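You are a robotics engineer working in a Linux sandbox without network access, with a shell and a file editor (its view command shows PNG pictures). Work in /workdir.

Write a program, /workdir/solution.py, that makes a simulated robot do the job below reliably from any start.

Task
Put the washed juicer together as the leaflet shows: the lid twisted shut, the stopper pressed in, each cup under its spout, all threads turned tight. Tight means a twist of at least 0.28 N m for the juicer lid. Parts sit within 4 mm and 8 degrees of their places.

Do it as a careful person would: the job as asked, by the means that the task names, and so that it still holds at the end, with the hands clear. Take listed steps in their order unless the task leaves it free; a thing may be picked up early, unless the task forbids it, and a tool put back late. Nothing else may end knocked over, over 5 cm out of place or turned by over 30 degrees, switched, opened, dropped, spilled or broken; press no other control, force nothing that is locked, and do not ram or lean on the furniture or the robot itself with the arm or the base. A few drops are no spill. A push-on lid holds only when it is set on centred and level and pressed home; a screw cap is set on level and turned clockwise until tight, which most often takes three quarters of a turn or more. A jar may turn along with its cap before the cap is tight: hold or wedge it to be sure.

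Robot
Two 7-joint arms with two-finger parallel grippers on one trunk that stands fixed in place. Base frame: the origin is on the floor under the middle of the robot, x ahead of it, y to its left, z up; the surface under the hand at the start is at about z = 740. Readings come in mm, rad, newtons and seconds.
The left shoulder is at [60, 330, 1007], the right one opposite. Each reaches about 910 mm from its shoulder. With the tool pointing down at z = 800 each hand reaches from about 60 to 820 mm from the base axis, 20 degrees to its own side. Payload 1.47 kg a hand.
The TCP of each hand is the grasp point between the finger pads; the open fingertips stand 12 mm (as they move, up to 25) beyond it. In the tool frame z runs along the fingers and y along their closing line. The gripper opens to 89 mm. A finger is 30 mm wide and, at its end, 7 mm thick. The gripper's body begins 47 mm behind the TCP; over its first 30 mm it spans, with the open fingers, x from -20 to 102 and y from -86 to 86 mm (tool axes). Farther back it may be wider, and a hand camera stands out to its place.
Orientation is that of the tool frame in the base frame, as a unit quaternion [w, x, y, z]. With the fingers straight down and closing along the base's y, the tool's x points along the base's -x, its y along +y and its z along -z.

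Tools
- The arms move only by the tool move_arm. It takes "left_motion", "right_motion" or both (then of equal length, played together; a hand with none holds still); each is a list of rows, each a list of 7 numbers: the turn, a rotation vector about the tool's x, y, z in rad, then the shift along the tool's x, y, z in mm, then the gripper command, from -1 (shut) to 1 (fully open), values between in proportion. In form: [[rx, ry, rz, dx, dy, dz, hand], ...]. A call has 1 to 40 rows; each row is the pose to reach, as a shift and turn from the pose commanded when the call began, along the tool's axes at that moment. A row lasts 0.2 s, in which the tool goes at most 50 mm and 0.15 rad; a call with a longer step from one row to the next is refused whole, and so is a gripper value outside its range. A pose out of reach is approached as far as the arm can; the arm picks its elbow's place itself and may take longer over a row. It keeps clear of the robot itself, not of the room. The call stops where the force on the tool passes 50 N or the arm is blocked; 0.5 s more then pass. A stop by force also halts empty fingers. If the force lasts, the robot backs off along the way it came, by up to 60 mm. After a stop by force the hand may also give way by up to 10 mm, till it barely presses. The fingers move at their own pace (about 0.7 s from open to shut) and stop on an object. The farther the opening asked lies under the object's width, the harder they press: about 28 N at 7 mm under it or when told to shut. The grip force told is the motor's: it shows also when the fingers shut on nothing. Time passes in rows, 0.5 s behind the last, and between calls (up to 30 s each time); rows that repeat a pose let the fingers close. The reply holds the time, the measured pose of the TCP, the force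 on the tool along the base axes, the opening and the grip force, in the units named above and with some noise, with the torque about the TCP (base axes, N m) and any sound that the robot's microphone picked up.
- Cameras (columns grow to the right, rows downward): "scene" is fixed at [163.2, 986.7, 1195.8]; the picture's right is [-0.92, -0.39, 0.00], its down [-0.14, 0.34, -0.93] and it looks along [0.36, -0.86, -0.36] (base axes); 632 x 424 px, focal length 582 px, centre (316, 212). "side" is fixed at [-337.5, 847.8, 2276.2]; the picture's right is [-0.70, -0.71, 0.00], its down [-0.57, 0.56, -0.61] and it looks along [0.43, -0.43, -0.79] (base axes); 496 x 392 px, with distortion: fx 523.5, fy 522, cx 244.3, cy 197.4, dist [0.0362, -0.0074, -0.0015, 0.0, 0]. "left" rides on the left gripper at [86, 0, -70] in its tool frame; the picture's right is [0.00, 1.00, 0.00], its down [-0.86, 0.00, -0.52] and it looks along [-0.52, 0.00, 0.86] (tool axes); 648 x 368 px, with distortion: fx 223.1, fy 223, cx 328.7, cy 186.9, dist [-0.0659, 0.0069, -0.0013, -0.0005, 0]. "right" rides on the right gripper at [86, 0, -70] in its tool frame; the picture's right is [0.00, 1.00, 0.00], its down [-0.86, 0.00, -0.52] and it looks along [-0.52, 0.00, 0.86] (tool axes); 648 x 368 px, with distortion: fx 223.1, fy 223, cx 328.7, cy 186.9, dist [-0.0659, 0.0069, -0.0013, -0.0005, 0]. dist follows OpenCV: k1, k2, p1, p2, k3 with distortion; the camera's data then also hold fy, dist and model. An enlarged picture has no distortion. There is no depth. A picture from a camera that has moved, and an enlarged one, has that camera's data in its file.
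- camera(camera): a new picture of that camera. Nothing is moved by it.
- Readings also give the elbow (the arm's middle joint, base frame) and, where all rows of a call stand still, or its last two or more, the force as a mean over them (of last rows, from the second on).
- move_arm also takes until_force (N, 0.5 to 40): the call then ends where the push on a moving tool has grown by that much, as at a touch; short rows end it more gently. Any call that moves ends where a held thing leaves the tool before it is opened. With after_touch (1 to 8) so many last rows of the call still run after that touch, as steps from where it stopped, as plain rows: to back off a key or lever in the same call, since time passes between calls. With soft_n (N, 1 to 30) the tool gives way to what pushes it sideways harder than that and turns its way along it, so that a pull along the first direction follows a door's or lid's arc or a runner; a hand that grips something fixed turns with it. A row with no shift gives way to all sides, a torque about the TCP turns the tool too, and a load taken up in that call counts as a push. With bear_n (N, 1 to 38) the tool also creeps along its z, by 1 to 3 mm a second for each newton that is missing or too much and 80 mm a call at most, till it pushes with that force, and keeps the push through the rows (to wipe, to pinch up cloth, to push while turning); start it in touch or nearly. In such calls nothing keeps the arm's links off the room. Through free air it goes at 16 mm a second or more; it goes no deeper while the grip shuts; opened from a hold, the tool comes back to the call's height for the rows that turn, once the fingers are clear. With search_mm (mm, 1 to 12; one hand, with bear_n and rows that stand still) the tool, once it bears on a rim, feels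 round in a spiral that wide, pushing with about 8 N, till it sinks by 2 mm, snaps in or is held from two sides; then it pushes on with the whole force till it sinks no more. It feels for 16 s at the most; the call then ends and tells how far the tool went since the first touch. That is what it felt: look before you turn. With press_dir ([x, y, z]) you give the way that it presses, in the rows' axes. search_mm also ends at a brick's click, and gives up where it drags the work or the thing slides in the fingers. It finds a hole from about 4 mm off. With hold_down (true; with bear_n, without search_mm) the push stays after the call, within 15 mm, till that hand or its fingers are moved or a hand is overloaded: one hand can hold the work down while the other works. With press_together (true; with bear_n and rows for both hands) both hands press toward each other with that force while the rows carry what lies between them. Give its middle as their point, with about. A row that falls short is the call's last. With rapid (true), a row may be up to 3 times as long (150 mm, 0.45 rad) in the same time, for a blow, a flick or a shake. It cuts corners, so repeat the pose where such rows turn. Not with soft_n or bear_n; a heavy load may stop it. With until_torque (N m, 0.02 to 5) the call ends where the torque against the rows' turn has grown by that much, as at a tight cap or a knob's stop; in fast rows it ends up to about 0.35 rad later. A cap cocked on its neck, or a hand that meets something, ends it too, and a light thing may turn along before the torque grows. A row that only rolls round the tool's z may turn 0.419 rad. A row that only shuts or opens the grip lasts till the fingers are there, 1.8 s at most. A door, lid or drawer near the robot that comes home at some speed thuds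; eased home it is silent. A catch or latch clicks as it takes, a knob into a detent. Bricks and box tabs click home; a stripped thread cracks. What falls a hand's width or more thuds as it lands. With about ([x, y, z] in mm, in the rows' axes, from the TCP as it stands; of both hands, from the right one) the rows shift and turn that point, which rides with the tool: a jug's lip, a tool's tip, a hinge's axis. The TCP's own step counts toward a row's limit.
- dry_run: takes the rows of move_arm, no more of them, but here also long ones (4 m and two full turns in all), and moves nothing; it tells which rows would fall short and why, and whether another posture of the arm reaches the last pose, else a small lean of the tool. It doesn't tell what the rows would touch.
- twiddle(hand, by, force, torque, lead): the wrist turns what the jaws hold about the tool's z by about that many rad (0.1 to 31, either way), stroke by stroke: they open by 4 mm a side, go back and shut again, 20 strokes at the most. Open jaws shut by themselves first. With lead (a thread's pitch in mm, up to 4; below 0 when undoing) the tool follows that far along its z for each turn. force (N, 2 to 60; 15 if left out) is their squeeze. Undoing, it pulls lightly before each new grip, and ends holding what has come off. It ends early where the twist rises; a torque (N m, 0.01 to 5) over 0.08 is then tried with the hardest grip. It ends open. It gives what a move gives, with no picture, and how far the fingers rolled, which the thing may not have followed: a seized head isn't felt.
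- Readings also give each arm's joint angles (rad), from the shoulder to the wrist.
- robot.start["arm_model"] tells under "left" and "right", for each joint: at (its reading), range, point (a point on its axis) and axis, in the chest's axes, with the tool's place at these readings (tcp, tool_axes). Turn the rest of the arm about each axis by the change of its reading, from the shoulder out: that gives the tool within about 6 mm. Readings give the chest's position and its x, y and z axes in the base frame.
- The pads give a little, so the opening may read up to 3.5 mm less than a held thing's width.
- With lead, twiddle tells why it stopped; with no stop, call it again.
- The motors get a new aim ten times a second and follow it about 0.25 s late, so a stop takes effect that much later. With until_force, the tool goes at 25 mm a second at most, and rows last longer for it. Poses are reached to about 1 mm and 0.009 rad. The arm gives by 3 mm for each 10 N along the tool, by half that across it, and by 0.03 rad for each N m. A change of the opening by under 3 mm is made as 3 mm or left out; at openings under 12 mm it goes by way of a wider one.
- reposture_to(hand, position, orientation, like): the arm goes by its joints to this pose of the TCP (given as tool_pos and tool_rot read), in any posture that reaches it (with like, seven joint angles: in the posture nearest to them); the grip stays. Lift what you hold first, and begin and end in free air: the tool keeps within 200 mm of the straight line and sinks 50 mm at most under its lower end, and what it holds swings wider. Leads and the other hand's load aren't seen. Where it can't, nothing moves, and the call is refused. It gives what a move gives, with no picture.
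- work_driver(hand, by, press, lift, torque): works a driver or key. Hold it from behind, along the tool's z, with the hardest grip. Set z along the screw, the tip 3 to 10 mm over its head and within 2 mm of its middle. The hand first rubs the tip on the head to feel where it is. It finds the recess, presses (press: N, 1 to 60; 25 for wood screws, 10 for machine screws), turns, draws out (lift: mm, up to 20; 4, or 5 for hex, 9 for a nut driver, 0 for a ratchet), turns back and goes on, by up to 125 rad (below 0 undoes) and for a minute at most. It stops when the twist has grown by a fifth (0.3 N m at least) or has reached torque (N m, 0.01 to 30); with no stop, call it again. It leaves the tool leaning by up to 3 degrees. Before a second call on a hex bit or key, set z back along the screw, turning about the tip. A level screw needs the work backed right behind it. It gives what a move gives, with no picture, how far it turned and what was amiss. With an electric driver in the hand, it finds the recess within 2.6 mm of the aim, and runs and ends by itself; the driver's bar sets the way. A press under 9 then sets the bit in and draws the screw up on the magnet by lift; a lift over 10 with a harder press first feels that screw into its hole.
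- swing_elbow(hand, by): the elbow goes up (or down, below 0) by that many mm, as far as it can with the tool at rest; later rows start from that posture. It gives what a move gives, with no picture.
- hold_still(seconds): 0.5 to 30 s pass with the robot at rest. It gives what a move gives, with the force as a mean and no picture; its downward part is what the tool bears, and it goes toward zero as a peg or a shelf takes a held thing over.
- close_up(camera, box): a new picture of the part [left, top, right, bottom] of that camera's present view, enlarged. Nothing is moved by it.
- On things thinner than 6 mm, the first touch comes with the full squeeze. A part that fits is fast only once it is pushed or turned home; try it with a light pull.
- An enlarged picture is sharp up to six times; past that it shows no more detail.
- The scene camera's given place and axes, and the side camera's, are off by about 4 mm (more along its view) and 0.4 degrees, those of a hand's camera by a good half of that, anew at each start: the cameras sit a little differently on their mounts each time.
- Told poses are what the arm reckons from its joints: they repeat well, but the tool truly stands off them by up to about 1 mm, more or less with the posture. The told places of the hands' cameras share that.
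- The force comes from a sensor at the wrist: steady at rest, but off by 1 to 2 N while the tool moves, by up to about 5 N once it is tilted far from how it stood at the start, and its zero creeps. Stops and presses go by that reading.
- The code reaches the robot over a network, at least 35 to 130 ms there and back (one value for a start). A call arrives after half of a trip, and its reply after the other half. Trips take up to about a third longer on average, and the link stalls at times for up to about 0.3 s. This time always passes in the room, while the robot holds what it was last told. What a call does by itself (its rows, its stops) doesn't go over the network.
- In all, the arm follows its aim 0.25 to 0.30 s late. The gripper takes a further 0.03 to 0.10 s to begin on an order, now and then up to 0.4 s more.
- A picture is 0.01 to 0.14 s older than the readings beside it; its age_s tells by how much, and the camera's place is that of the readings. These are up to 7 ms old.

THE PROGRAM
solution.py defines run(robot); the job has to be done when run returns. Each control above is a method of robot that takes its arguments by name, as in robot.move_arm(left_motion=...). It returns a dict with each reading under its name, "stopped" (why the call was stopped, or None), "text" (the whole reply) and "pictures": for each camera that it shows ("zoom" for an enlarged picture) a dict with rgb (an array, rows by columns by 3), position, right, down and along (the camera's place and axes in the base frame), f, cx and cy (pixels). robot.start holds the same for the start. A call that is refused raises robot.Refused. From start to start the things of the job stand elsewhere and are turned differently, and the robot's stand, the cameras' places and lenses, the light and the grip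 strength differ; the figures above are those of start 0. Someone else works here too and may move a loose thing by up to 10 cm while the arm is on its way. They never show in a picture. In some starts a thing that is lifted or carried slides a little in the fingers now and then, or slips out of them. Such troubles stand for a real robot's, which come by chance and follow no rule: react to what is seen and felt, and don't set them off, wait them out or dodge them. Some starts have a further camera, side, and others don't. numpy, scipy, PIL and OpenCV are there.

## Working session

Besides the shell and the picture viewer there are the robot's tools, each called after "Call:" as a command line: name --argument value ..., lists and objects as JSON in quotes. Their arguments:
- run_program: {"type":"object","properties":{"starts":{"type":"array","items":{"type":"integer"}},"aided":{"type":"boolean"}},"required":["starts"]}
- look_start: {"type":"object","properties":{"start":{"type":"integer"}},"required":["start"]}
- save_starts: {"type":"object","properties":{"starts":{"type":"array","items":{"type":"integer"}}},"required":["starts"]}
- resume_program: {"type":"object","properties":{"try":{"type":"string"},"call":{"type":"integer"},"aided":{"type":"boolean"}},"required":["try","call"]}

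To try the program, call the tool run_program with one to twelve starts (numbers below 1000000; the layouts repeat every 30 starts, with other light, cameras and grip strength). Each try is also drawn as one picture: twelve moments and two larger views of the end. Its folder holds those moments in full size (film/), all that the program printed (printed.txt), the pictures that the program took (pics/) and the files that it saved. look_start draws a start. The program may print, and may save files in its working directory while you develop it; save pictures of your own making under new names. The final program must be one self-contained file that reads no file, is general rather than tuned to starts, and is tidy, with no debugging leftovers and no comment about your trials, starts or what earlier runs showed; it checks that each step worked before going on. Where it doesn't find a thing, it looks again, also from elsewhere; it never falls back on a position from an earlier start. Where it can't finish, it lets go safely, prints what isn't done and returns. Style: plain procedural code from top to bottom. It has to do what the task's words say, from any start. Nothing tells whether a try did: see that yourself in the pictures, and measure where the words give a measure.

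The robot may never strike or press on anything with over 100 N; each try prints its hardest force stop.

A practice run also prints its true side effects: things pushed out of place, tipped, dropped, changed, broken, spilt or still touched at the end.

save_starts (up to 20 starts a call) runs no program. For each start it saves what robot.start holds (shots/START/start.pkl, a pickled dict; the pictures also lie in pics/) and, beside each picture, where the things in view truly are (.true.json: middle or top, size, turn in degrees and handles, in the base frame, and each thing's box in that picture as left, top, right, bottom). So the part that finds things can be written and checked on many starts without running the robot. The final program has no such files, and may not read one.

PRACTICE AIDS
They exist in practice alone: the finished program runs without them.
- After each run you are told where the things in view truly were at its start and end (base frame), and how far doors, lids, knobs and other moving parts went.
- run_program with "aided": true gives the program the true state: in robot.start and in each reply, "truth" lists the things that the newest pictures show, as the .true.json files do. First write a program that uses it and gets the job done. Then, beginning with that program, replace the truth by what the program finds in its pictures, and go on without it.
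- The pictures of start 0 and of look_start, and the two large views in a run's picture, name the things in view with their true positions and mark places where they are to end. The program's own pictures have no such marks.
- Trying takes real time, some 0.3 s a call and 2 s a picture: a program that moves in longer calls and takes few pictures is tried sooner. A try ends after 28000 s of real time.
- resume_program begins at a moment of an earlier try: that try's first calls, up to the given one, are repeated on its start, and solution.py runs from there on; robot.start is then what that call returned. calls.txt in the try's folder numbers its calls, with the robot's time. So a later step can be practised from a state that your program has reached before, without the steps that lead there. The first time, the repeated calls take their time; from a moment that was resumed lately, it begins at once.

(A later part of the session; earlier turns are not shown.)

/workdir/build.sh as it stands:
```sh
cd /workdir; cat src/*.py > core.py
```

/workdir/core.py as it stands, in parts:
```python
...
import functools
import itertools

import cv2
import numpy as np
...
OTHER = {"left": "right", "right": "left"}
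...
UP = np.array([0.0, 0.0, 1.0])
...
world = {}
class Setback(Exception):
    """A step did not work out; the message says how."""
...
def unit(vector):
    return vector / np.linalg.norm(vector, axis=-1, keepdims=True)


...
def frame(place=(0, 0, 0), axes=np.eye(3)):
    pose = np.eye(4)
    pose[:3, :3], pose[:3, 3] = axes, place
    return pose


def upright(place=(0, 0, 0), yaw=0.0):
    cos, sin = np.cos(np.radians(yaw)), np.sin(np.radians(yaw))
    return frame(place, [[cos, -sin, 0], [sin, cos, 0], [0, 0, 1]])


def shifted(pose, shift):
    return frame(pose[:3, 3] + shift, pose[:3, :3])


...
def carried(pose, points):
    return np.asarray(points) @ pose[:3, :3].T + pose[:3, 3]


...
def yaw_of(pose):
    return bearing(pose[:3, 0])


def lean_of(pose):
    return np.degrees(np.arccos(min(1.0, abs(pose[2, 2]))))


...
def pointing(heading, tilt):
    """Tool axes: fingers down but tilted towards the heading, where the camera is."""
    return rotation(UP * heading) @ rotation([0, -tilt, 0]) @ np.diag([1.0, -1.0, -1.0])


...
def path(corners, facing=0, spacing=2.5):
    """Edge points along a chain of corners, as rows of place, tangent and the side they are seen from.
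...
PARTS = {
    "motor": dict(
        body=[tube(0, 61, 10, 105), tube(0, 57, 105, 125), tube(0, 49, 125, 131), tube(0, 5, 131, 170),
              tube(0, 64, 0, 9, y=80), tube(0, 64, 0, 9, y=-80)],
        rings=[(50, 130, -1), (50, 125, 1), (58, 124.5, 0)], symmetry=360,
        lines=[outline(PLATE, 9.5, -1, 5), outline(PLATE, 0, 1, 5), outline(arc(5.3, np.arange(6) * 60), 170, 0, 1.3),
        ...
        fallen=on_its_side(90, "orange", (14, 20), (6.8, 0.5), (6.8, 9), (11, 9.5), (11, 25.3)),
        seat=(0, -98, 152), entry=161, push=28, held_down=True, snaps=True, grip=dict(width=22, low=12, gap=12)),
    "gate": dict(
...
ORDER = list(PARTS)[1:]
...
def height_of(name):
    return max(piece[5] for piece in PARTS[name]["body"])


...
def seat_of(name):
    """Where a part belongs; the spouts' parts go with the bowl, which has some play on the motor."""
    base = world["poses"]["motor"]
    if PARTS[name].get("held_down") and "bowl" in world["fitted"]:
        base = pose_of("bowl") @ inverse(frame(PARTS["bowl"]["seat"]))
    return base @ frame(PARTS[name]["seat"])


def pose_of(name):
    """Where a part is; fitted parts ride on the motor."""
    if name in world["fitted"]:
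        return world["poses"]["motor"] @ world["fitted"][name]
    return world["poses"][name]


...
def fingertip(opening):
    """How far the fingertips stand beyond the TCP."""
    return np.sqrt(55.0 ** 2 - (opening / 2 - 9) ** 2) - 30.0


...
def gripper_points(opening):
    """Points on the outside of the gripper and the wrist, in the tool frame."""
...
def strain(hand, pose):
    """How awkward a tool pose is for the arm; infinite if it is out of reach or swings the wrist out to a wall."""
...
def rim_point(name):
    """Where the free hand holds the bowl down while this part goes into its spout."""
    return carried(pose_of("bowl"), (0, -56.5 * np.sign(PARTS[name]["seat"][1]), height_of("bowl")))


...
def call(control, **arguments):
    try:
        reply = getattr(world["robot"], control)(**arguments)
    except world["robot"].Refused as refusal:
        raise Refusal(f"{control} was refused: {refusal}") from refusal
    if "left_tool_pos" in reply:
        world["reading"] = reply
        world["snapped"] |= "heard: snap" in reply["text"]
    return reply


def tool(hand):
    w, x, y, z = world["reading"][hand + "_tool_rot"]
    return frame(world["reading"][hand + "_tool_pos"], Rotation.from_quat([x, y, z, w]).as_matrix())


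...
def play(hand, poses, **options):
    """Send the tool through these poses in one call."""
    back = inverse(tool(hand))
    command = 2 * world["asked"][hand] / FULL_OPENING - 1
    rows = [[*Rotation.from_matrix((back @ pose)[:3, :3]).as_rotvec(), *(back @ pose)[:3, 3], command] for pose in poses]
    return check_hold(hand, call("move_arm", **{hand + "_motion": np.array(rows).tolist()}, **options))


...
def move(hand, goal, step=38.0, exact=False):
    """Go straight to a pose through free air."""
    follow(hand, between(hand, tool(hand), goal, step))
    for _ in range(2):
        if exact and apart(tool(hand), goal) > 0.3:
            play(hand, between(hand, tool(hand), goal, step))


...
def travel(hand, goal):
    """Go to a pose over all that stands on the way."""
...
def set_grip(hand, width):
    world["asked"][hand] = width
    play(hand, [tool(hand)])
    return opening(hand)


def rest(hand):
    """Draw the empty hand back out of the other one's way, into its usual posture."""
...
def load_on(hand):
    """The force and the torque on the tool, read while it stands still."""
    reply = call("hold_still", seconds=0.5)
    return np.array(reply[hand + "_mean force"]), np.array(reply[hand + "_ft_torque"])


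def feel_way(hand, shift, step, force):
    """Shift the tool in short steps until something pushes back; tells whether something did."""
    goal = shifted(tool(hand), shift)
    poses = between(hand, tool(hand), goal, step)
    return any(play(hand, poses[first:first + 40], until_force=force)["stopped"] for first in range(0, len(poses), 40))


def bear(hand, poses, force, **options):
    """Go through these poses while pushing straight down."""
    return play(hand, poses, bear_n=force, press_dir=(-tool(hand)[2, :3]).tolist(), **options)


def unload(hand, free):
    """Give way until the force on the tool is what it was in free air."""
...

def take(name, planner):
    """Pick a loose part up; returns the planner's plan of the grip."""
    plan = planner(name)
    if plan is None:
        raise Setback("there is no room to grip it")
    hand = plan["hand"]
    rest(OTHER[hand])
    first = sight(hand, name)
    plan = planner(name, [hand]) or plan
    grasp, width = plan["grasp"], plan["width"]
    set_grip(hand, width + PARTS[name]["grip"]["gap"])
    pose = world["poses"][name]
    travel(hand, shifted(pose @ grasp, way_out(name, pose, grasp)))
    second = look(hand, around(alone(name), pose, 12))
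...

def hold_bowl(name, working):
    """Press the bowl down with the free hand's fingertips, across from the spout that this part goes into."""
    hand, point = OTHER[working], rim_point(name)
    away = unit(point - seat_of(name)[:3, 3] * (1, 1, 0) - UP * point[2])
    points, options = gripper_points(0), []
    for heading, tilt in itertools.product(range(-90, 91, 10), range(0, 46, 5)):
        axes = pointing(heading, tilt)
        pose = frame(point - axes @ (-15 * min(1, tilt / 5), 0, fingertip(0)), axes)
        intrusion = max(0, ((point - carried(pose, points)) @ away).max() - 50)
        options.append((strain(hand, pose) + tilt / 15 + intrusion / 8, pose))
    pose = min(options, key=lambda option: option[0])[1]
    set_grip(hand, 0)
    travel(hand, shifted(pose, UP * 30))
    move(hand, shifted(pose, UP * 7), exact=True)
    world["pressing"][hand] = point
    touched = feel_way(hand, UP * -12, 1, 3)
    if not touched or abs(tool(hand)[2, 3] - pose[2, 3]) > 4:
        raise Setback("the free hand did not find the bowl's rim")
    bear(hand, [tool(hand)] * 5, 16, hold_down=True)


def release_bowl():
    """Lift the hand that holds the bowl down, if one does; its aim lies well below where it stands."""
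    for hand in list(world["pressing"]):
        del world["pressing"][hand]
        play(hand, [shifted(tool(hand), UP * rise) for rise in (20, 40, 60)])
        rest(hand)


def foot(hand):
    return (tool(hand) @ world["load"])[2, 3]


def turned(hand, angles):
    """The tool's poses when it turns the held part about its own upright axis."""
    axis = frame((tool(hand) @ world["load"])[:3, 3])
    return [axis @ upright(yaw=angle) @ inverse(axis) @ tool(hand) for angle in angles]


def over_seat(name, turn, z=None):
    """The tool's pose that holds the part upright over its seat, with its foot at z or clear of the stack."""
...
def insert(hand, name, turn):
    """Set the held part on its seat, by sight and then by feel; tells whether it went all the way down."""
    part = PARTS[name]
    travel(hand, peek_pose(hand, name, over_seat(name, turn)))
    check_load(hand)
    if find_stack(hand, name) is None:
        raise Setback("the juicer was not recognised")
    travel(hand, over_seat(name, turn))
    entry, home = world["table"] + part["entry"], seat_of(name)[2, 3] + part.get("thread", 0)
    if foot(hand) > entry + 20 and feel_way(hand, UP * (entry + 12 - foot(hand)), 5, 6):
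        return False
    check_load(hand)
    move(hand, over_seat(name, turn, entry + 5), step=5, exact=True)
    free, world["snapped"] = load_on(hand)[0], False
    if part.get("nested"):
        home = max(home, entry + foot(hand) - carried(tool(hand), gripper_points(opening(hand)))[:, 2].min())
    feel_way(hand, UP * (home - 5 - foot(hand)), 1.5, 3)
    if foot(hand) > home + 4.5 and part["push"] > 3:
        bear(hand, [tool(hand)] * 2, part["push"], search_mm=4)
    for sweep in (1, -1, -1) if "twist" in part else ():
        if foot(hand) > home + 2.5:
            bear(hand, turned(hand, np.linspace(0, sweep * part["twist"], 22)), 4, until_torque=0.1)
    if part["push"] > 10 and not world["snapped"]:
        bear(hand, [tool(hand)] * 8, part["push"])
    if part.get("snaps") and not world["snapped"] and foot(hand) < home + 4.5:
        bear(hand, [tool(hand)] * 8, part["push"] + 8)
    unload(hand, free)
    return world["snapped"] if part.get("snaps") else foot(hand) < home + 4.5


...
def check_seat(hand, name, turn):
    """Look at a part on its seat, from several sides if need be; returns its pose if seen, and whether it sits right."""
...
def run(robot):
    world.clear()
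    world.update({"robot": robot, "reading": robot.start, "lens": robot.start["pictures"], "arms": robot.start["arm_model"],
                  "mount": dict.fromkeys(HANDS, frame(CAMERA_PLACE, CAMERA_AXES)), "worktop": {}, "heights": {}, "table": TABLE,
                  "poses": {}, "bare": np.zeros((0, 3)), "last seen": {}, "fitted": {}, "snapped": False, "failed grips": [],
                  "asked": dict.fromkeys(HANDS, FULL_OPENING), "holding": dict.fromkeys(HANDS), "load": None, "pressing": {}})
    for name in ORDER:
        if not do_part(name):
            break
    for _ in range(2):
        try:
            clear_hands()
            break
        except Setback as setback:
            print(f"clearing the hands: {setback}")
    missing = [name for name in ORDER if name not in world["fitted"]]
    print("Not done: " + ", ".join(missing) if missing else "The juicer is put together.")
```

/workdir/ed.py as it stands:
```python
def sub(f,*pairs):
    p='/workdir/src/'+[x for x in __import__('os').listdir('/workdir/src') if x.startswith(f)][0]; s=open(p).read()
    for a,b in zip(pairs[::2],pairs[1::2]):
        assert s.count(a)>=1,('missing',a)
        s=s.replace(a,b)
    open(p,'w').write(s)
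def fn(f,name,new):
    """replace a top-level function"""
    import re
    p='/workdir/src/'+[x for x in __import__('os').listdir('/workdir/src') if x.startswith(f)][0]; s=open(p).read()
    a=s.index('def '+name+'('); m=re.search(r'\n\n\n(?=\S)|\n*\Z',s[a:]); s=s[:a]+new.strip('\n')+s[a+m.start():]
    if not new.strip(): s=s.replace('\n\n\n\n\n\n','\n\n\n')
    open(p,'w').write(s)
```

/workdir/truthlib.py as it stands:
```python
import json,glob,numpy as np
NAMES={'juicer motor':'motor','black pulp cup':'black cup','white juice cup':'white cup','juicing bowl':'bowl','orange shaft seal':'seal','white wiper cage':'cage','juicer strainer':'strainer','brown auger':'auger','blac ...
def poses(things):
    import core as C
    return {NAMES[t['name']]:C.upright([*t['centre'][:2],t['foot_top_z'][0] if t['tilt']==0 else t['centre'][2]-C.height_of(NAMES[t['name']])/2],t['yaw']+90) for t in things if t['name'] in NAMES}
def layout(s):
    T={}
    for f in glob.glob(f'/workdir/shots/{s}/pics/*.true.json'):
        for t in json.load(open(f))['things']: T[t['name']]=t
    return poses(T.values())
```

View /workdir/m.png

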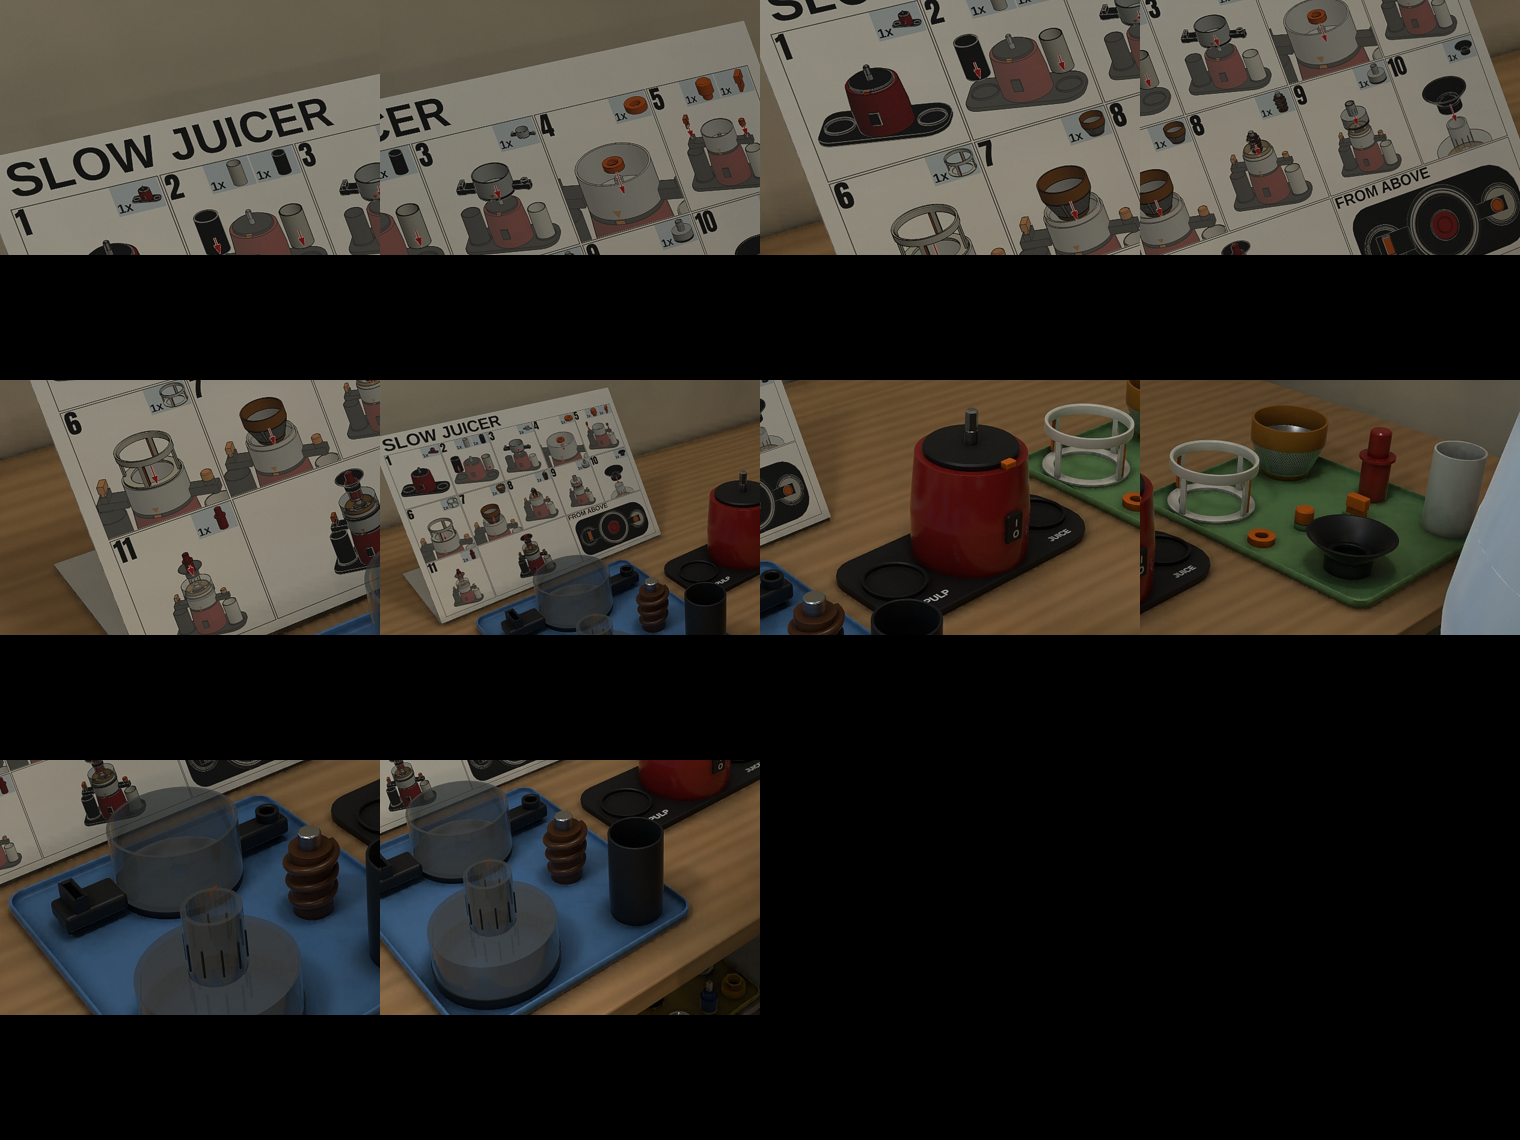

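```bash
cd /workdir && grep -ho "heard: [a-z ,]*" runs/*/dev.txt | sort | uniq -c; grep -n "heard: .*pop" runs/*/dev.txt | cut -c1-200; echo; for d in runs/02[0-9]_start*; do [ -f $d/dev.txt ] && grep -h "heard: .*snap" $d/dev.txt | cut -c1-140 | sed "s|^|$(basename $d) |"; done
```

```text
      2 heard: pop
     23 heard: snap
      9 heard: snap 
     32 heard: thud
      1 heard: thud, thud, thud
runs/020_start11/dev.txt:155:[269] feel_way<let_go<fit_part right {'until_force': 10} tcp 948.6 F [ 0.3  0.4 -0.8] Tz -0.02 op 31.9 heard: pop
runs/020_start13/dev.txt:153:[283] unload<insert<fit_part right {} foot 888.3 F [3.  1.6 4.4] Tz 0.03 op 21.5 heard: pop

020_start10 [257] bear<insert<fit_part right {'bear_n': 28, 'search_mm': 4} foot 890.2 F [-1.6 -1.4  2.5] Tz -0.03 op 21.6 the right tool went since the
020_start11 [257] bear<insert<fit_part right {'bear_n': 28} foot 886.5 F [-5.5  9.9 26.4] Tz -0.01 op 21.7 heard: snap
020_start12 [259] bear<insert<fit_part right {'bear_n': 28} foot 888.8 F [-9.3 -5.3 28.1] Tz 0.03 op 21.8 heard: snap
020_start13 [277] bear<insert<fit_part right {'bear_n': 28} foot 888.1 F [-6.2 -3.9 26.7] Tz 0.05 op 21.5 heard: snap
020_start13 [288] set_grip<let_go<fit_part right {} tcp 923.4 F [ 0.3  0.3 -0.4] Tz 0.01 op 31.6 heard: snap
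020_start14 [254] bear<insert<fit_part right {'bear_n': 28, 'search_mm': 4} foot 891.7 F [-1.5 -1.3  1.1] Tz 0.01 op 21.6 the right tool went since the 
020_start15 [263] bear<insert<fit_part right {'bear_n': 28} foot 888.6 F [-6.9 -2.8 26.2] Tz -0.02 op 21.6 heard: snap
020_start16 [250] bear<insert<fit_part right {'bear_n': 28} foot 892.5 F [-8.6 -7.3 27.7] Tz 0.00 op 21.6 heard: snap
020_start17 [262] bear<insert<fit_part right {'bear_n': 28} foot 889.4 F [-5.9 -4.2 25.9] Tz -0.04 op 21.6 heard: snap
020_start18 [261] bear<insert<fit_part right {'bear_n': 28} foot 886.4 F [-6.5 -5.7 24.8] Tz -0.01 op 21.6 heard: snap
020_start19 [254] bear<insert<fit_part right {'bear_n': 28, 'search_mm': 4} foot 893.0 F [0.9 1.2 1.1] Tz 0.02 op 21.6 the right tool went since the fir
020_start20 [266] bear<insert<fit_part right {'bear_n': 28, 'search_mm': 4} foot 892.6 F [-0.7 -0.4  0.7] Tz -0.03 op 22.0 the right tool went since the
020_start21 [285] bear<insert<fit_part right {'bear_n': 28} foot 887.1 F [-5.9 -5.2 25.1] Tz -0.01 op 21.7 heard: snap
026_start22 [281] bear<insert<fit_part right {'bear_n': 28, 'search_mm': 4} foot 889.9 F [-1.2 -1.5  1.1] Tz 0.01 op 21.5 the right tool went since the 
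026_start28 [302] bear<insert<fit_part right {'bear_n': 28} foot 891.4 F [-6.5 -5.5 25.5] Tz 0.04 op 21.6 heard: snap
```

```bash
cd /workdir && sed -n 143,163p runs/020_start11/dev.txt | cut -c1-230; ls runs/020_start11; cat runs/020_start11/printed.txt; tail -5 runs/020_start11/calls.txt | cut -c1-200; grep -c . runs/0*/dev.txt | tr '\n' ' '
```

```text
[250] #95 check_load stopper mark 0.47 chg [-2.9 -0.  -1.9  0.  -1.2  0. ] err [-2.8 -2.9 -6.8] yaw -0.1 lean 1.3
[250] #96 check_load stopper mark 0.45 chg [-4.7  0.  -2.5 -0.  -1.5  0. ] err [ -4.4  -3.7 -10.3] yaw -0.1 lean 1.6
[254] load_on<insert<fit_part right foot 905.4 F [ 0.1  0.4 -0.3] Tz -0.02
[255] feel_way<insert<fit_part right {'until_force': 3} foot 897.7 F [ 0.7  0.5 -0.6] Tz -0.01 op 21.7 stopped in row 8 (right hand): touch; the commanded pose now lies on the row's line, as far along as the tool got
[256] bear<insert<fit_part right {'bear_n': 28, 'search_mm': 4} foot 892.2 F [ 2.9 13.9  5.7] Tz -0.02 op 21.7 the right tool went since the first touch: [0.8, -2.8, 0.0]
[257] SLID stopper tool frame [-0.2 -0.1 -5.5  1. ] base [-0.8 -0.4  5.5] z 905.0 bear<insert<fit_part
[257] bear<insert<fit_part right {'bear_n': 28} foot 886.5 F [-5.5  9.9 26.4] Tz -0.01 op 21.7 heard: snap
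[258] load_on<unload<insert right foot 886.5 F [-5.4  9.9 26.4] Tz 0.01
[260] load_on<unload<insert right foot 886.5 F [ 1.7 12.2 15.1] Tz 0.01
[262] load_on<unload<insert right foot 886.6 F [ 0.8 10.2 10.1] Tz 0.02
[264] load_on<unload<insert right foot 886.6 F [2.5 9.  7.1] Tz -0.01
[266] load_on<unload<insert right foot 886.6 F [1.9 8.4 4.4] Tz 0.00
[269] feel_way<let_go<fit_part right {'until_force': 10} tcp 948.6 F [ 0.3  0.4 -0.8] Tz -0.02 op 31.9 heard: pop
[276] #97 find_stack motor mark 0.46 chg [1.3 0.9 0.  0.  0.  0. ] err [ 0.9  0.2 -0.2] yaw -0.7 lean 0.0
[277] #98 find_stack motor mark 0.64 chg [-0.2 -0.8  0.   0.   0.  -0. ] err [ 0.7 -0.6 -0.2] yaw -0.7 lean 0.0
[277] #99 check_seat stopper mark 0.79 chg [ 0.6  0.2  0.6 -0.   0.   0. ] err [ 0.3 -1.1 -0.6] yaw -5.3 lean 0.0
[277] ===== gate t=373
[277] plan left heading -1 tilt 15 turn 0 cost 7.2
[286] #100 sight gate mark 0.68 chg [ 1.5 -1.7 -0.2  0.   0.   0.1] err [ 0.2  0.4 -0.4] yaw -0.9 lean 0.0
[286] plan left heading -1 tilt 20 turn 0 cost 7.5
[290] #101 take gate mark 0.62 chg [ 0.1 -0.3  0.3  0.   0.   0.1] err [ 0.3  0.2 -0.1] yaw -0.7 lean 0.0
calls.txt
dev.txt
film
film.png
log.pkl
pics
printed.txt
solution.py
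The juicer is put together.
633 864.1 s move_arm
634 866.5 s move_arm
635 868.1 s move_arm
636 868.9 s move_arm
637 870.1 s move_arm
runs/015_start0/dev.txt:116 runs/015_start9/dev.txt:97 runs/016_start0/dev.txt:125 runs/016_start22/dev.txt:133 runs/016_start8/dev.txt:129 runs/016_start9/dev.txt:125 runs/017_start0/dev.txt:278 runs/017_start28/dev.txt:193 runs/017_start8/dev.txt:4 runs/017_start9/dev.txt:168 runs/019_start1/dev.txt:411 runs/019_start2/dev.txt:318 runs/019_start28/dev.txt:341 runs/019_start3/dev.txt:323 runs/019_start4/dev.txt:339 runs/019_start5/dev.txt:411 runs/019_start6/dev.txt:466 runs/019_start7/dev.txt:354 runs/019_start8/dev.txt:187 runs/019_start9/dev.txt:323 runs/020_start10/dev.txt:386 runs/020_start11/dev.txt:380 runs/020_start12/dev.txt:378 runs/020_start13/dev.txt:376 runs/020_start14/dev.txt:389 runs/020_start15/dev.txt:399 runs/020_start16/dev.txt:375 runs/020_start17/dev.txt:410 runs/020_start18/dev.txt:384 runs/020_start19/dev.txt:371 runs/020_start20/dev.txt:379 runs/020_start21/dev.txt:386 runs/024_start0/dev.txt:80 runs/024_start12/dev.txt:83 runs/024_start16/dev.txt:95 runs/024_start22/dev.txt:46 runs/026_start22/dev.txt:256 runs/026_start28/dev.txt:396 runs/028_start0/dev.txt:614 runs/028_start13/dev.txt:505 runs/029_start0/dev.txt:816 runs/029_start14/dev.txt:567 runs/029_start17/dev.txt:3479 
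```

```bash
cd /workdir && sed -n 250,275p runs/020_start11/calls.txt; head -3 runs/020_start11/calls.txt
cat > solution.py <<'E'
import numpy as np
from scipy.spatial.transform import Rotation as R
def run(robot):
    r=robot.start
    def show(tag,r):
        t=[t for t in r.get('truth',[]) if 'stopper' in t['name'] or 'bowl' in t['name']]
        print(tag,r['right_tool_pos'],r['right_force'],r['right_opening'],'L',r['left_tool_pos'],r['left_force'],[l for l in r['text'].split('\n') if 'heard' in l or 'stopped' in l],[(x['name'],x['centre'],x['tilt']) for x in t])
    show('start',r)
    w,x,y,z=r['right_tool_rot']; A=R.from_quat([x,y,z,w]).as_matrix(); print(A)
    down=-A[2]
    r=robot.move_arm(right_motion=[[0,0,0,0,0,0,-1]]); show('shut',r)
    r=robot.move_arm(right_motion=[[0,0,0,*(down*k),-1] for k in range(1,25)],until_force=3); show('touch',r)
    for f in (5,10,20,28):
        r=robot.move_arm(right_motion=[[0,0,0,0,0,0,-1]]*8,bear_n=f,press_dir=down.tolist()); show('press %d'%f,r)
    r=robot.move_arm(right_motion=[[0,0,0,*(-down*k*2),-1] for k in range(1,15)]); show('up',r)
    r=robot.hold_still(seconds=3); show('wait',r)
E
```

```text
250 326.6 s close_up
251 327.9 s move_arm
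252 328.7 s move_arm
253 329.5 s move_arm
254 330.5 s hold_still
255 332.7 s move_arm
256 350.3 s move_arm
257 352.5 s move_arm
258 353.6 s hold_still
259 354.4 s move_arm
260 355.4 s hold_still
261 356.2 s move_arm
262 357.3 s hold_still
263 358.1 s move_arm
264 359.1 s hold_still
265 359.9 s move_arm
266 361.0 s hold_still
267 361.8 s move_arm
268 363.2 s move_arm
269 365.2 s move_arm
270 366.4 s move_arm
271 368.0 s move_arm
272 369.6 s move_arm
273 370.8 s move_arm
274 371.6 s move_arm
275 373.2 s move_arm
1 3.3 s reposture_to
2 6.6 s reposture_to
3 8.2 s move_arm
```

Call:
resume_program --try "020_start11" --call 269 --aided true

```text
start 11: the program ran to its end; ended at 384 s after 8 calls; force stops 0; side effects: juicer bowl is still touched; picture: runs/030_start11/film.png
truly, at the start (base frame, mm): juicer motor middle [644.0, 101.0, 825.0], turned -92.0 degrees; black pulp cup middle [488.0, 333.0, 794.0], turned -90.0 degrees; white juice cup middle [486.0, -300.0, 794.0], turned -90.0 degrees; juicing bowl middle [700.0, 425.0, 777.0], turned -90.0 degrees; orange shaft seal middle [606.0, -105.0, 748.0], turned -90.0 degrees; white wiper cage middle [708.0, -132.0, 776.0], turned -90.0 degrees; juicer strainer middle [711.0, -280.0, 782.0], turned -90.0 degrees; brown auger middle [586.0, 355.0, 784.0], turned -90.0 degrees; black hopper middle [505.0, -130.0, 765.0], turned -90.0 degrees; red pusher middle [590.0, -300.0, 790.0], turned -90.0 degrees; orange pulp gate middle [563.0, -227.0, 762.0], turned -90.0 degrees; juicer lid middle [518.0, 488.0, 798.0], turned -90.0 degrees; orange juice stopper middle [596.0, -170.0, 757.0], turned -90.0 degrees; blue tray middle [608.0, 425.0, 746.0], turned -90.0 degrees; green tray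 middle [608.0, -205.0, 748.0], turned -90.0 degrees; tea towel middle [200.0, -575.0, 999.0], its own corners [[415.0, -569.0, 847.0], [-3.0, -563.0, 833.0], [-12.0, -582.0, 852.0], [395.0, -591.0, 835.0]], 6% lying open
truly, at the end (base frame, mm): juicer motor middle [644.0, 101.0, 825.0], turned -92.0 degrees; black pulp cup middle [649.0, 204.0, 800.0], turned -153.0 degrees; white juice cup middle [641.0, -4.0, 800.0], turned -33.0 degrees; juicing bowl middle [645.0, 101.0, 898.0], turned -92.0 degrees; orange shaft seal middle [645.0, 101.0, 881.0], turned -123.0 degrees; white wiper cage middle [708.0, -132.0, 776.0], turned -90.0 degrees; juicer strainer middle [711.0, -280.0, 782.0], turned -90.0 degrees; brown auger middle [586.0, 355.0, 784.0], turned -90.0 degrees; black hopper middle [505.0, -130.0, 765.0], turned -90.0 degrees; red pusher middle [590.0, -300.0, 790.0], turned -90.0 degrees; orange pulp gate middle [563.0, -227.0, 762.0], turned -90.0 degrees; juicer lid middle [518.0, 488.0, 798.0], turned -90.0 degrees; orange juice stopper middle [642.0, 3.0, 905.0], turned -72.0 degrees; green tray middle [608.0, -205.0, 748.0], turned -90.0 degrees; blue tray middle [608.0, 425.0, 746.0], turned -90.0 degrees; juicer leaflet middle [920.0, 374.0, 873.0], turned -83.0 degrees
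start [641.2, -4.5, 948.6] [0.3, 0.4, -0.8] 31.9 L [648.9, 157.2, 955.2] [-2.1, 0.2, 16.3] ['heard: pop'] [('juicing bowl', [645.0, 100.0, 898.0], 0), ('orange juice stopper', [640.0, 2.0, 906.0], 0)]
[[ 0.88640233  0.45529096  0.08367227]
 [ 0.45385051 -0.89032556  0.03660749]
 [ 0.09116263  0.00552574 -0.99582069]]
shut [641.2, -5.3, 949.0] [0.4, 0.1, -1.0] 0.0 L [648.9, 157.2, 955.2] [-2.2, 0.2, 16.3] [] [('juicing bowl', [645.0, 100.0, 898.0], 0), ('orange juice stopper', [640.0, 2.0, 906.0], 0)]
touch [640.7, -5.1, 943.5] [0.5, 0.1, 0.1] 0.0 L [648.9, 157.2, 955.2] [-2.2, 0.2, 16.2] ["stopped in row 9 (right hand): the force on the tool changed by as much as was asked; the commanded pose now lies on the row's line, as far along as the tool got"] [('juicing bowl', [645.0, 100.0, 898.0], 0), ('orange juice stopper', [640.0, 3.0, 906.0], 2)]
press 5 [641.6, -4.4, 943.2] [-1.0, -1.1, 5.6] 0.0 L [648.9, 157.1, 955.2] [-1.6, 0.1, 15.9] [] [('juicing bowl', [645.0, 100.0, 898.0], 0), ('orange juice stopper', [641.0, 3.0, 906.0], 0)]
press 10 [641.8, -4.4, 943.1] [-3.1, -2.3, 10.2] 0.0 L [649.0, 157.1, 955.2] [-1.0, 0.2, 15.8] [] [('juicing bowl', [645.0, 100.0, 898.0], 0), ('orange juice stopper', [641.0, 3.0, 906.0], 0)]
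press 20 [641.8, -4.7, 942.0] [-7.6, -5.0, 20.0] 0.0 L [648.7, 157.3, 955.2] [-1.1, 0.3, 15.6] ['heard: snap'] [('juicing bowl', [645.0, 101.0, 898.0], 0), ('orange juice stopper', [641.0, 3.0, 905.0], 0)]
press 28 [642.3, -4.6, 941.9] [-8.9, -5.8, 27.9] 0.0 L [648.2, 157.3, 955.3] [-1.5, 0.6, 15.7] [] [('juicing bowl', [645.0, 101.0, 898.0], 0), ('orange juice stopper', [642.0, 3.0, 905.0], 0)]
up [641.1, -4.6, 945.6] [0.4, 0.2, -0.4] 0.0 L [648.3, 157.3, 955.3] [-3.5, 0.9, 16.6] [] [('juicing bowl', [645.0, 101.0, 898.0], 0), ('orange juice stopper', [642.0, 3.0, 905.0], 0)]
wait [641.2, -4.6, 945.6] [0.4, 0.1, -0.3] 0.0 L [648.4, 157.3, 955.3] [-3.3, 0.9, 16.6] [] [('juicing bowl', [645.0, 101.0, 898.0], 0), ('orange juice stopper', [642.0, 3.0, 905.0], 0)]
```

```bash
cd /workdir && python - <<'E'
import re,glob,numpy as np,collections
rat=collections.defaultdict(list); left=collections.defaultdict(list)
for f in sorted(glob.glob('runs/02[0-9]_start*/dev.txt')):
    cur=None; seq=[]; free=None; last=-9
    def flush():
        global seq
        if len(seq)>1:
            s=np.array(seq)
            for a,b in zip(s,s[1:]):
                if abs(a[2])>3: rat[cur,'z'].append(b[2]/a[2])
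                if np.hypot(*a[:2])>3: rat[cur,'xy'].append(b[:2]@a[:2]/(a[:2]@a[:2]))
        if seq: left[cur].append(np.linalg.norm(seq[-1][:2]))
        seq=[]
    for l in open(f):
        m=re.match(r'\[(\d+)\] ===== (.*) t=',l)
        if m: flush(); cur=m[2]
        m=re.match(r'\[(\d+)\] load_on<(\w+)<.* F \[(.*?)\]',l)
        if m:
            F=np.array(m[3].split(),float)
            if m[2]=='insert': flush(); free=F
            elif m[2]=='unload' and free is not None:
                if int(m[1])-last>2: flush()
                seq.append(F-free); last=int(m[1])
    flush()
for k,v in rat.items(): print(k,len(v),np.round(np.percentile(v,[5,25,50,75,95]),2))
for k,v in left.items(): print(k,len(v),np.round(np.sort(v)[-5:],1))
E
```

```text
('seal', 'z') 76 [0.44 0.51 0.6  0.67 0.83]
('seal', 'xy') 25 [-0.18 -0.11  0.04  0.14  0.84]
('auger', 'z') 22 [0.4  0.43 0.55 0.62 0.81]
('auger', 'xy') 13 [0.39 0.55 0.73 0.85 0.92]
('lid', 'z') 715 [0.42 0.54 0.72 0.87 1.02]
('lid', 'xy') 26 [-0.01  0.37  0.65  0.85  0.96]
('hopper', 'z') 15 [0.64 0.73 0.79 0.87 1.03]
('stopper', 'z') 44 [0.45 0.57 0.63 0.7  0.81]
('stopper', 'xy') 33 [-0.44 -0.17  0.77  0.92  1.08]
('gate', 'z') 19 [0.41 0.49 0.68 0.75 0.83]
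('gate', 'xy') 13 [0.58 0.8  0.83 0.85 1.02]
('pusher', 'z') 4 [0.56 0.64 0.67 0.71 0.81]
('hopper', 'xy') 5 [0.56 0.81 0.86 0.9  0.97]
('bowl', 'z') 2 [0.38 0.41 0.45 0.5  0.53]
('bowl', 'xy') 4 [0.63 0.63 0.71 0.81 0.89]
('strainer', 'z') 2 [0.64 0.64 0.65 0.66 0.66]
('strainer', 'xy') 1 [0.54 0.54 0.54 0.54 0.54]
black cup 18 [0.3 0.4 0.5 0.7 0.7]
white cup 17 [0.3 0.3 0.4 0.5 0.6]
bowl 19 [0.6 0.6 0.6 1.3 3.9]
seal 19 [2.3 2.5 2.8 3.  3.3]
stopper 16 [2.6 2.6 2.8 3.  8.2]
gate 17 [2.  2.1 2.5 3.  6.7]
cage 20 [0.8 0.8 0.9 1.  1.5]
strainer 16 [0.4 0.4 0.5 0.5 0.5]
auger 39 [1.5 2.4 2.7 2.8 3. ]
lid 181 [2.5 2.6 2.6 2.6 3.2]
hopper 18 [0.8 0.9 1.5 2.  3.4]
pusher 16 [0.9 1.2 1.2 1.6 2.6]
```

```bash
cd /workdir && cat ed.py && cat > e9.py <<'E'
from ed import *
sub('b', 'seat=(0, -98, 152), entry=161, push=28, held_down=True, snaps=True, grip=dict(width=22, low=12, gap=12)),',
         'seat=(0, -98, 152), entry=161, push=10, held_down=True, snap=(26, 32, 36),\n        grip=dict(width=22, low=12, gap=12)),')
sub('d', '''        world["reading"] = reply
        world["snapped"] |= "heard: snap" in reply["text"]
''', '''        world["reading"] = reply
    for sounds in re.findall(r"heard: (.*)", reply.get("text", "")):
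        for sound in re.findall(r"snap|pop", sounds):
            world["last sound"] = sound
''')
sub('a', 'import itertools\n', 'import itertools\nimport re\n')
fn('g', 'hold_bowl', '''def fingertips_at(point, axes):
    """The tool's pose with these axes at which the lowest edge of its shut fingertips is at the point."""
    return frame(point - axes @ (-min(15, 3 * lean_of(axes)), 0, fingertip(0)), axes)


def touch(hand, pose):
    """Lower the shut fingertips until they touch something, which has to be at about this pose."""
    move(hand, shifted(pose, UP * 7), exact=True)
    if not feel_way(hand, UP * -12, 1, 3) or abs(tool(hand)[2, 3] - pose[2, 3]) > 4:
        raise Setback(f"the {hand} hand did not find what it was to press on")


def lift_off(hand):
    """Lift a hand that presses; its aim lies well below where it stands."""
    play(hand, [shifted(tool(hand), UP * rise) for rise in (20, 40, 60)])


def hold_bowl(name, working):
    """Press the bowl down with the free hand's fingertips, across from the spout that this part goes into."""
    hand, point = OTHER[working], rim_point(name)
    away = unit(point - seat_of(name)[:3, 3] * (1, 1, 0) - UP * point[2])
    points, options = gripper_points(0), []
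    for heading, tilt in itertools.product(range(-90, 91, 10), range(0, 46, 5)):
        pose = fingertips_at(point, pointing(heading, tilt))
        intrusion = max(0, ((point - carried(pose, points)) @ away).max() - 50)
        options.append((strain(hand, pose) + tilt / 15 + intrusion / 8, pose))
    pose = min(options, key=lambda option: option[0])[1]
    set_grip(hand, 0)
    travel(hand, shifted(pose, UP * 30))
    world["pressing"][hand] = point
    touch(hand, pose)
    bear(hand, [tool(hand)] * 5, 16, hold_down=True)
''')
fn('g', 'release_bowl', '''def release_bowl():
    """Take away the hand that holds the bowl down, if one does."""
    for hand in list(world["pressing"]):
        del world["pressing"][hand]
        lift_off(hand)
        rest(hand)


def press_home(hand, name):
    """Press a part that stands in its hole with the shut fingertips, until it is heard to snap in and stays."""
    pose = fingertips_at(carried(pose_of(name), UP * height_of(name)), tool(hand)[:3, :3])
    set_grip(hand, 0)
    for force in PARTS[name]["snap"]:
        touch(hand, pose)
        bear(hand, [tool(hand)] * 8, force)
        lift_off(hand)
        if world["last sound"] == "snap":
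            return
''')
sub('g', '''    free, world["snapped"] = load_on(hand)[0], False
''', '''    free = load_on(hand)[0]
''', '''    if foot(hand) > home + 4.5 and part["push"] > 3:
''', '''    if foot(hand) > home + 4.5:
''', '''    if part["push"] > 10 and not world["snapped"]:
        bear(hand, [tool(hand)] * 8, part["push"])
    if part.get("snaps") and not world["snapped"] and foot(hand) < home + 4.5:
        bear(hand, [tool(hand)] * 8, part["push"] + 8)
    unload(hand, free)
    return world["snapped"] if part.get("snaps") else foot(hand) < home + 4.5
''', '''    if part["push"] > 10:
        bear(hand, [tool(hand)] * 8, part["push"])
    unload(hand, free)
    return foot(hand) < home + 4.5
''', '''    release_bowl()
    turn = yaw_of(pose) - yaw_of(seat_of(name))
    pose, seated = check_seat(hand, name, turn)
    if not seated and ("thread" in PARTS[name] or world["snapped"]):
''', '''    if "snap" in PARTS[name]:
        press_home(hand, name)
    release_bowl()
    turn = yaw_of(pose) - yaw_of(seat_of(name))
    pose, seated = check_seat(hand, name, turn)
    if "snap" in PARTS[name] and world["last sound"]:
        seated = world["last sound"] == "snap"
        pose = seat_of(name) @ upright(yaw=turn) if seated else pose
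    if not seated and "thread" in PARTS[name]:
''', '"snapped": False', '"last sound": None', '''    missing = [name for name in ORDER if name not in world["fitted"]]
''', '''    if world["last sound"] == "pop":
        world["fitted"].pop("stopper", None)
    missing = [name for name in ORDER if name not in world["fitted"]]
''', '''job




def take''', '''job

def take''')
E
python e9.py && sh build.sh && grep -n "snapped" core.py dev.py inject.py
```

```text
def sub(f,*pairs):
    p='/workdir/src/'+[x for x in __import__('os').listdir('/workdir/src') if x.startswith(f)][0]; s=open(p).read()
    for a,b in zip(pairs[::2],pairs[1::2]):
        assert s.count(a)>=1,('missing',a)
        s=s.replace(a,b)
    open(p,'w').write(s)
def fn(f,name,new):
    """replace a top-level function"""
    import re
    p='/workdir/src/'+[x for x in __import__('os').listdir('/workdir/src') if x.startswith(f)][0]; s=open(p).read()
    a=s.index('def '+name+'('); m=re.search(r'\n\n\n(?=\S)|\n*\Z',s[a:]); s=s[:a]+new.strip('\n')+s[a+m.start():]
    if not new.strip(): s=s.replace('\n\n\n\n\n\n','\n\n\n')
    open(p,'w').write(s)
```

```bash
cd /workdir && cat > solution.py <<'E'
import sys; sys.path.insert(0,'/workdir')
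import core, dev
def run(robot):
    core.ORDER[:]=core.ORDER[:6]
    core.PARTS['seal']['push']=37; core.PARTS['gate']['push']=30
    dev.run(core, robot)
E
```

```text
(no output)
```

Call:
run_program --starts '[11,13]' --aided true

```text
start 11: the program ran to its end; ended at 501 s after 376 calls; force stops 0; side effects: none; picture: runs/031_start11/film.png
truly, at the start (base frame, mm): juicer motor middle [644.0, 101.0, 825.0], turned -92.0 degrees; black pulp cup middle [488.0, 333.0, 794.0], turned -90.0 degrees; white juice cup middle [486.0, -300.0, 794.0], turned -90.0 degrees; juicing bowl middle [700.0, 425.0, 777.0], turned -90.0 degrees; orange shaft seal middle [606.0, -105.0, 748.0], turned -90.0 degrees; white wiper cage middle [708.0, -132.0, 776.0], turned -90.0 degrees; juicer strainer middle [711.0, -280.0, 782.0], turned -90.0 degrees; brown auger middle [586.0, 355.0, 784.0], turned -90.0 degrees; black hopper middle [505.0, -130.0, 765.0], turned -90.0 degrees; red pusher middle [590.0, -300.0, 790.0], turned -90.0 degrees; orange pulp gate middle [563.0, -227.0, 762.0], turned -90.0 degrees; juicer lid middle [518.0, 488.0, 798.0], turned -90.0 degrees; orange juice stopper middle [596.0, -170.0, 757.0], turned -90.0 degrees; blue tray middle [608.0, 425.0, 746.0], turned -90.0 degrees; green tray middle [608.0, -205.0, 748.0], turned -90.0 degrees; tea towel middle [200.0, -575.0, 999.0], its own corners [[415.0, -569.0, 847.0], [-3.0, -563.0, 833.0], [-12.0, -582.0, 852.0], [395.0, -591.0, 835.0]], 6% lying open
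truly, at the end (base frame, mm): juicer motor middle [645.0, 101.0, 825.0], turned -92.0 degrees; black pulp cup middle [649.0, 205.0, 800.0], turned -153.0 degrees; white juice cup middle [641.0, -3.0, 800.0], turned -33.0 degrees; juicing bowl middle [645.0, 100.0, 898.0], turned -92.0 degrees; orange shaft seal middle [644.0, 101.0, 881.0], turned -139.0 degrees; white wiper cage middle [708.0, -132.0, 776.0], turned -90.0 degrees; juicer strainer middle [711.0, -280.0, 782.0], turned -90.0 degrees; brown auger middle [586.0, 355.0, 784.0], turned -90.0 degrees; black hopper middle [505.0, -130.0, 765.0], turned -90.0 degrees; red pusher middle [590.0, -300.0, 790.0], turned -90.0 degrees; orange pulp gate middle [649.0, 199.0, 907.0], turned -92.0 degrees; juicer lid middle [518.0, 488.0, 798.0], turned -90.0 degrees; orange juice stopper middle [640.0, 3.0, 905.0], turned -77.0 degrees; tea towel middle [200.0, -575.0, 999.0], its own corners [[415.0, -569.0, 847.0], [-3.0, -563.0, 833.0], [-12.0, -582.0, 852.0], [395.0, -591.0, 835.0]], 6% lying open
The juicer is put together.

start 13: the program ran to its end; ended at 606 s after 492 calls; force stops 0; side effects: none; picture: runs/031_start13/film.png
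truly, at the start (base frame, mm): juicer motor middle [606.0, -3.0, 825.0], turned -89.0 degrees; black pulp cup middle [447.0, 215.0, 794.0], turned -90.0 degrees; white juice cup middle [436.0, -400.0, 794.0], turned -90.0 degrees; juicing bowl middle [660.0, 306.0, 777.0], turned -90.0 degrees; orange shaft seal middle [556.0, -205.0, 748.0], turned -90.0 degrees; white wiper cage middle [658.0, -232.0, 776.0], turned -90.0 degrees; juicer strainer middle [661.0, -380.0, 782.0], turned -90.0 degrees; brown auger middle [546.0, 236.0, 784.0], turned -90.0 degrees; black hopper middle [455.0, -230.0, 765.0], turned -90.0 degrees; red pusher middle [540.0, -400.0, 790.0], turned -90.0 degrees; orange pulp gate middle [513.0, -327.0, 762.0], turned -90.0 degrees; juicer lid middle [478.0, 370.0, 798.0], turned -90.0 degrees; orange juice stopper middle [546.0, -270.0, 757.0], turned -90.0 degrees; green tray middle [558.0, -305.0, 748.0], turned -90.0 degrees
truly, at the end (base frame, mm): juicer motor middle [606.0, -3.0, 825.0], turned -89.0 degrees; black pulp cup middle [605.0, 102.0, 800.0], turned -135.0 degrees; white juice cup middle [607.0, -108.0, 800.0], turned -10.0 degrees; juicing bowl middle [606.0, -2.0, 898.0], turned -89.0 degrees; orange shaft seal middle [606.0, -3.0, 881.0], turned -135.0 degrees; white wiper cage middle [658.0, -232.0, 776.0], turned -90.0 degrees; juicer strainer middle [661.0, -380.0, 782.0], turned -90.0 degrees; brown auger middle [546.0, 236.0, 784.0], turned -90.0 degrees; black hopper middle [440.0, -98.0, 761.0], turned -75.0 degrees; red pusher middle [540.0, -400.0, 790.0], turned -90.0 degrees; orange pulp gate middle [604.0, 97.0, 907.0], turned -89.0 degrees; juicer lid middle [478.0, 370.0, 798.0], turned -90.0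 degrees; orange juice stopper middle [608.0, -100.0, 905.0], turned -74.0 degrees; tea towel middle [150.0, -675.0, 999.0], its own corners [[366.0, -669.0, 847.0], [-53.0, -663.0, 833.0], [-62.0, -682.0, 852.0], [345.0, -691.0, 835.0]], 6% lying open
seal: the seal is not where it was
seal: the fingers met something on their way down
seal: the fingers met something on their way down
The juicer is put together.
```

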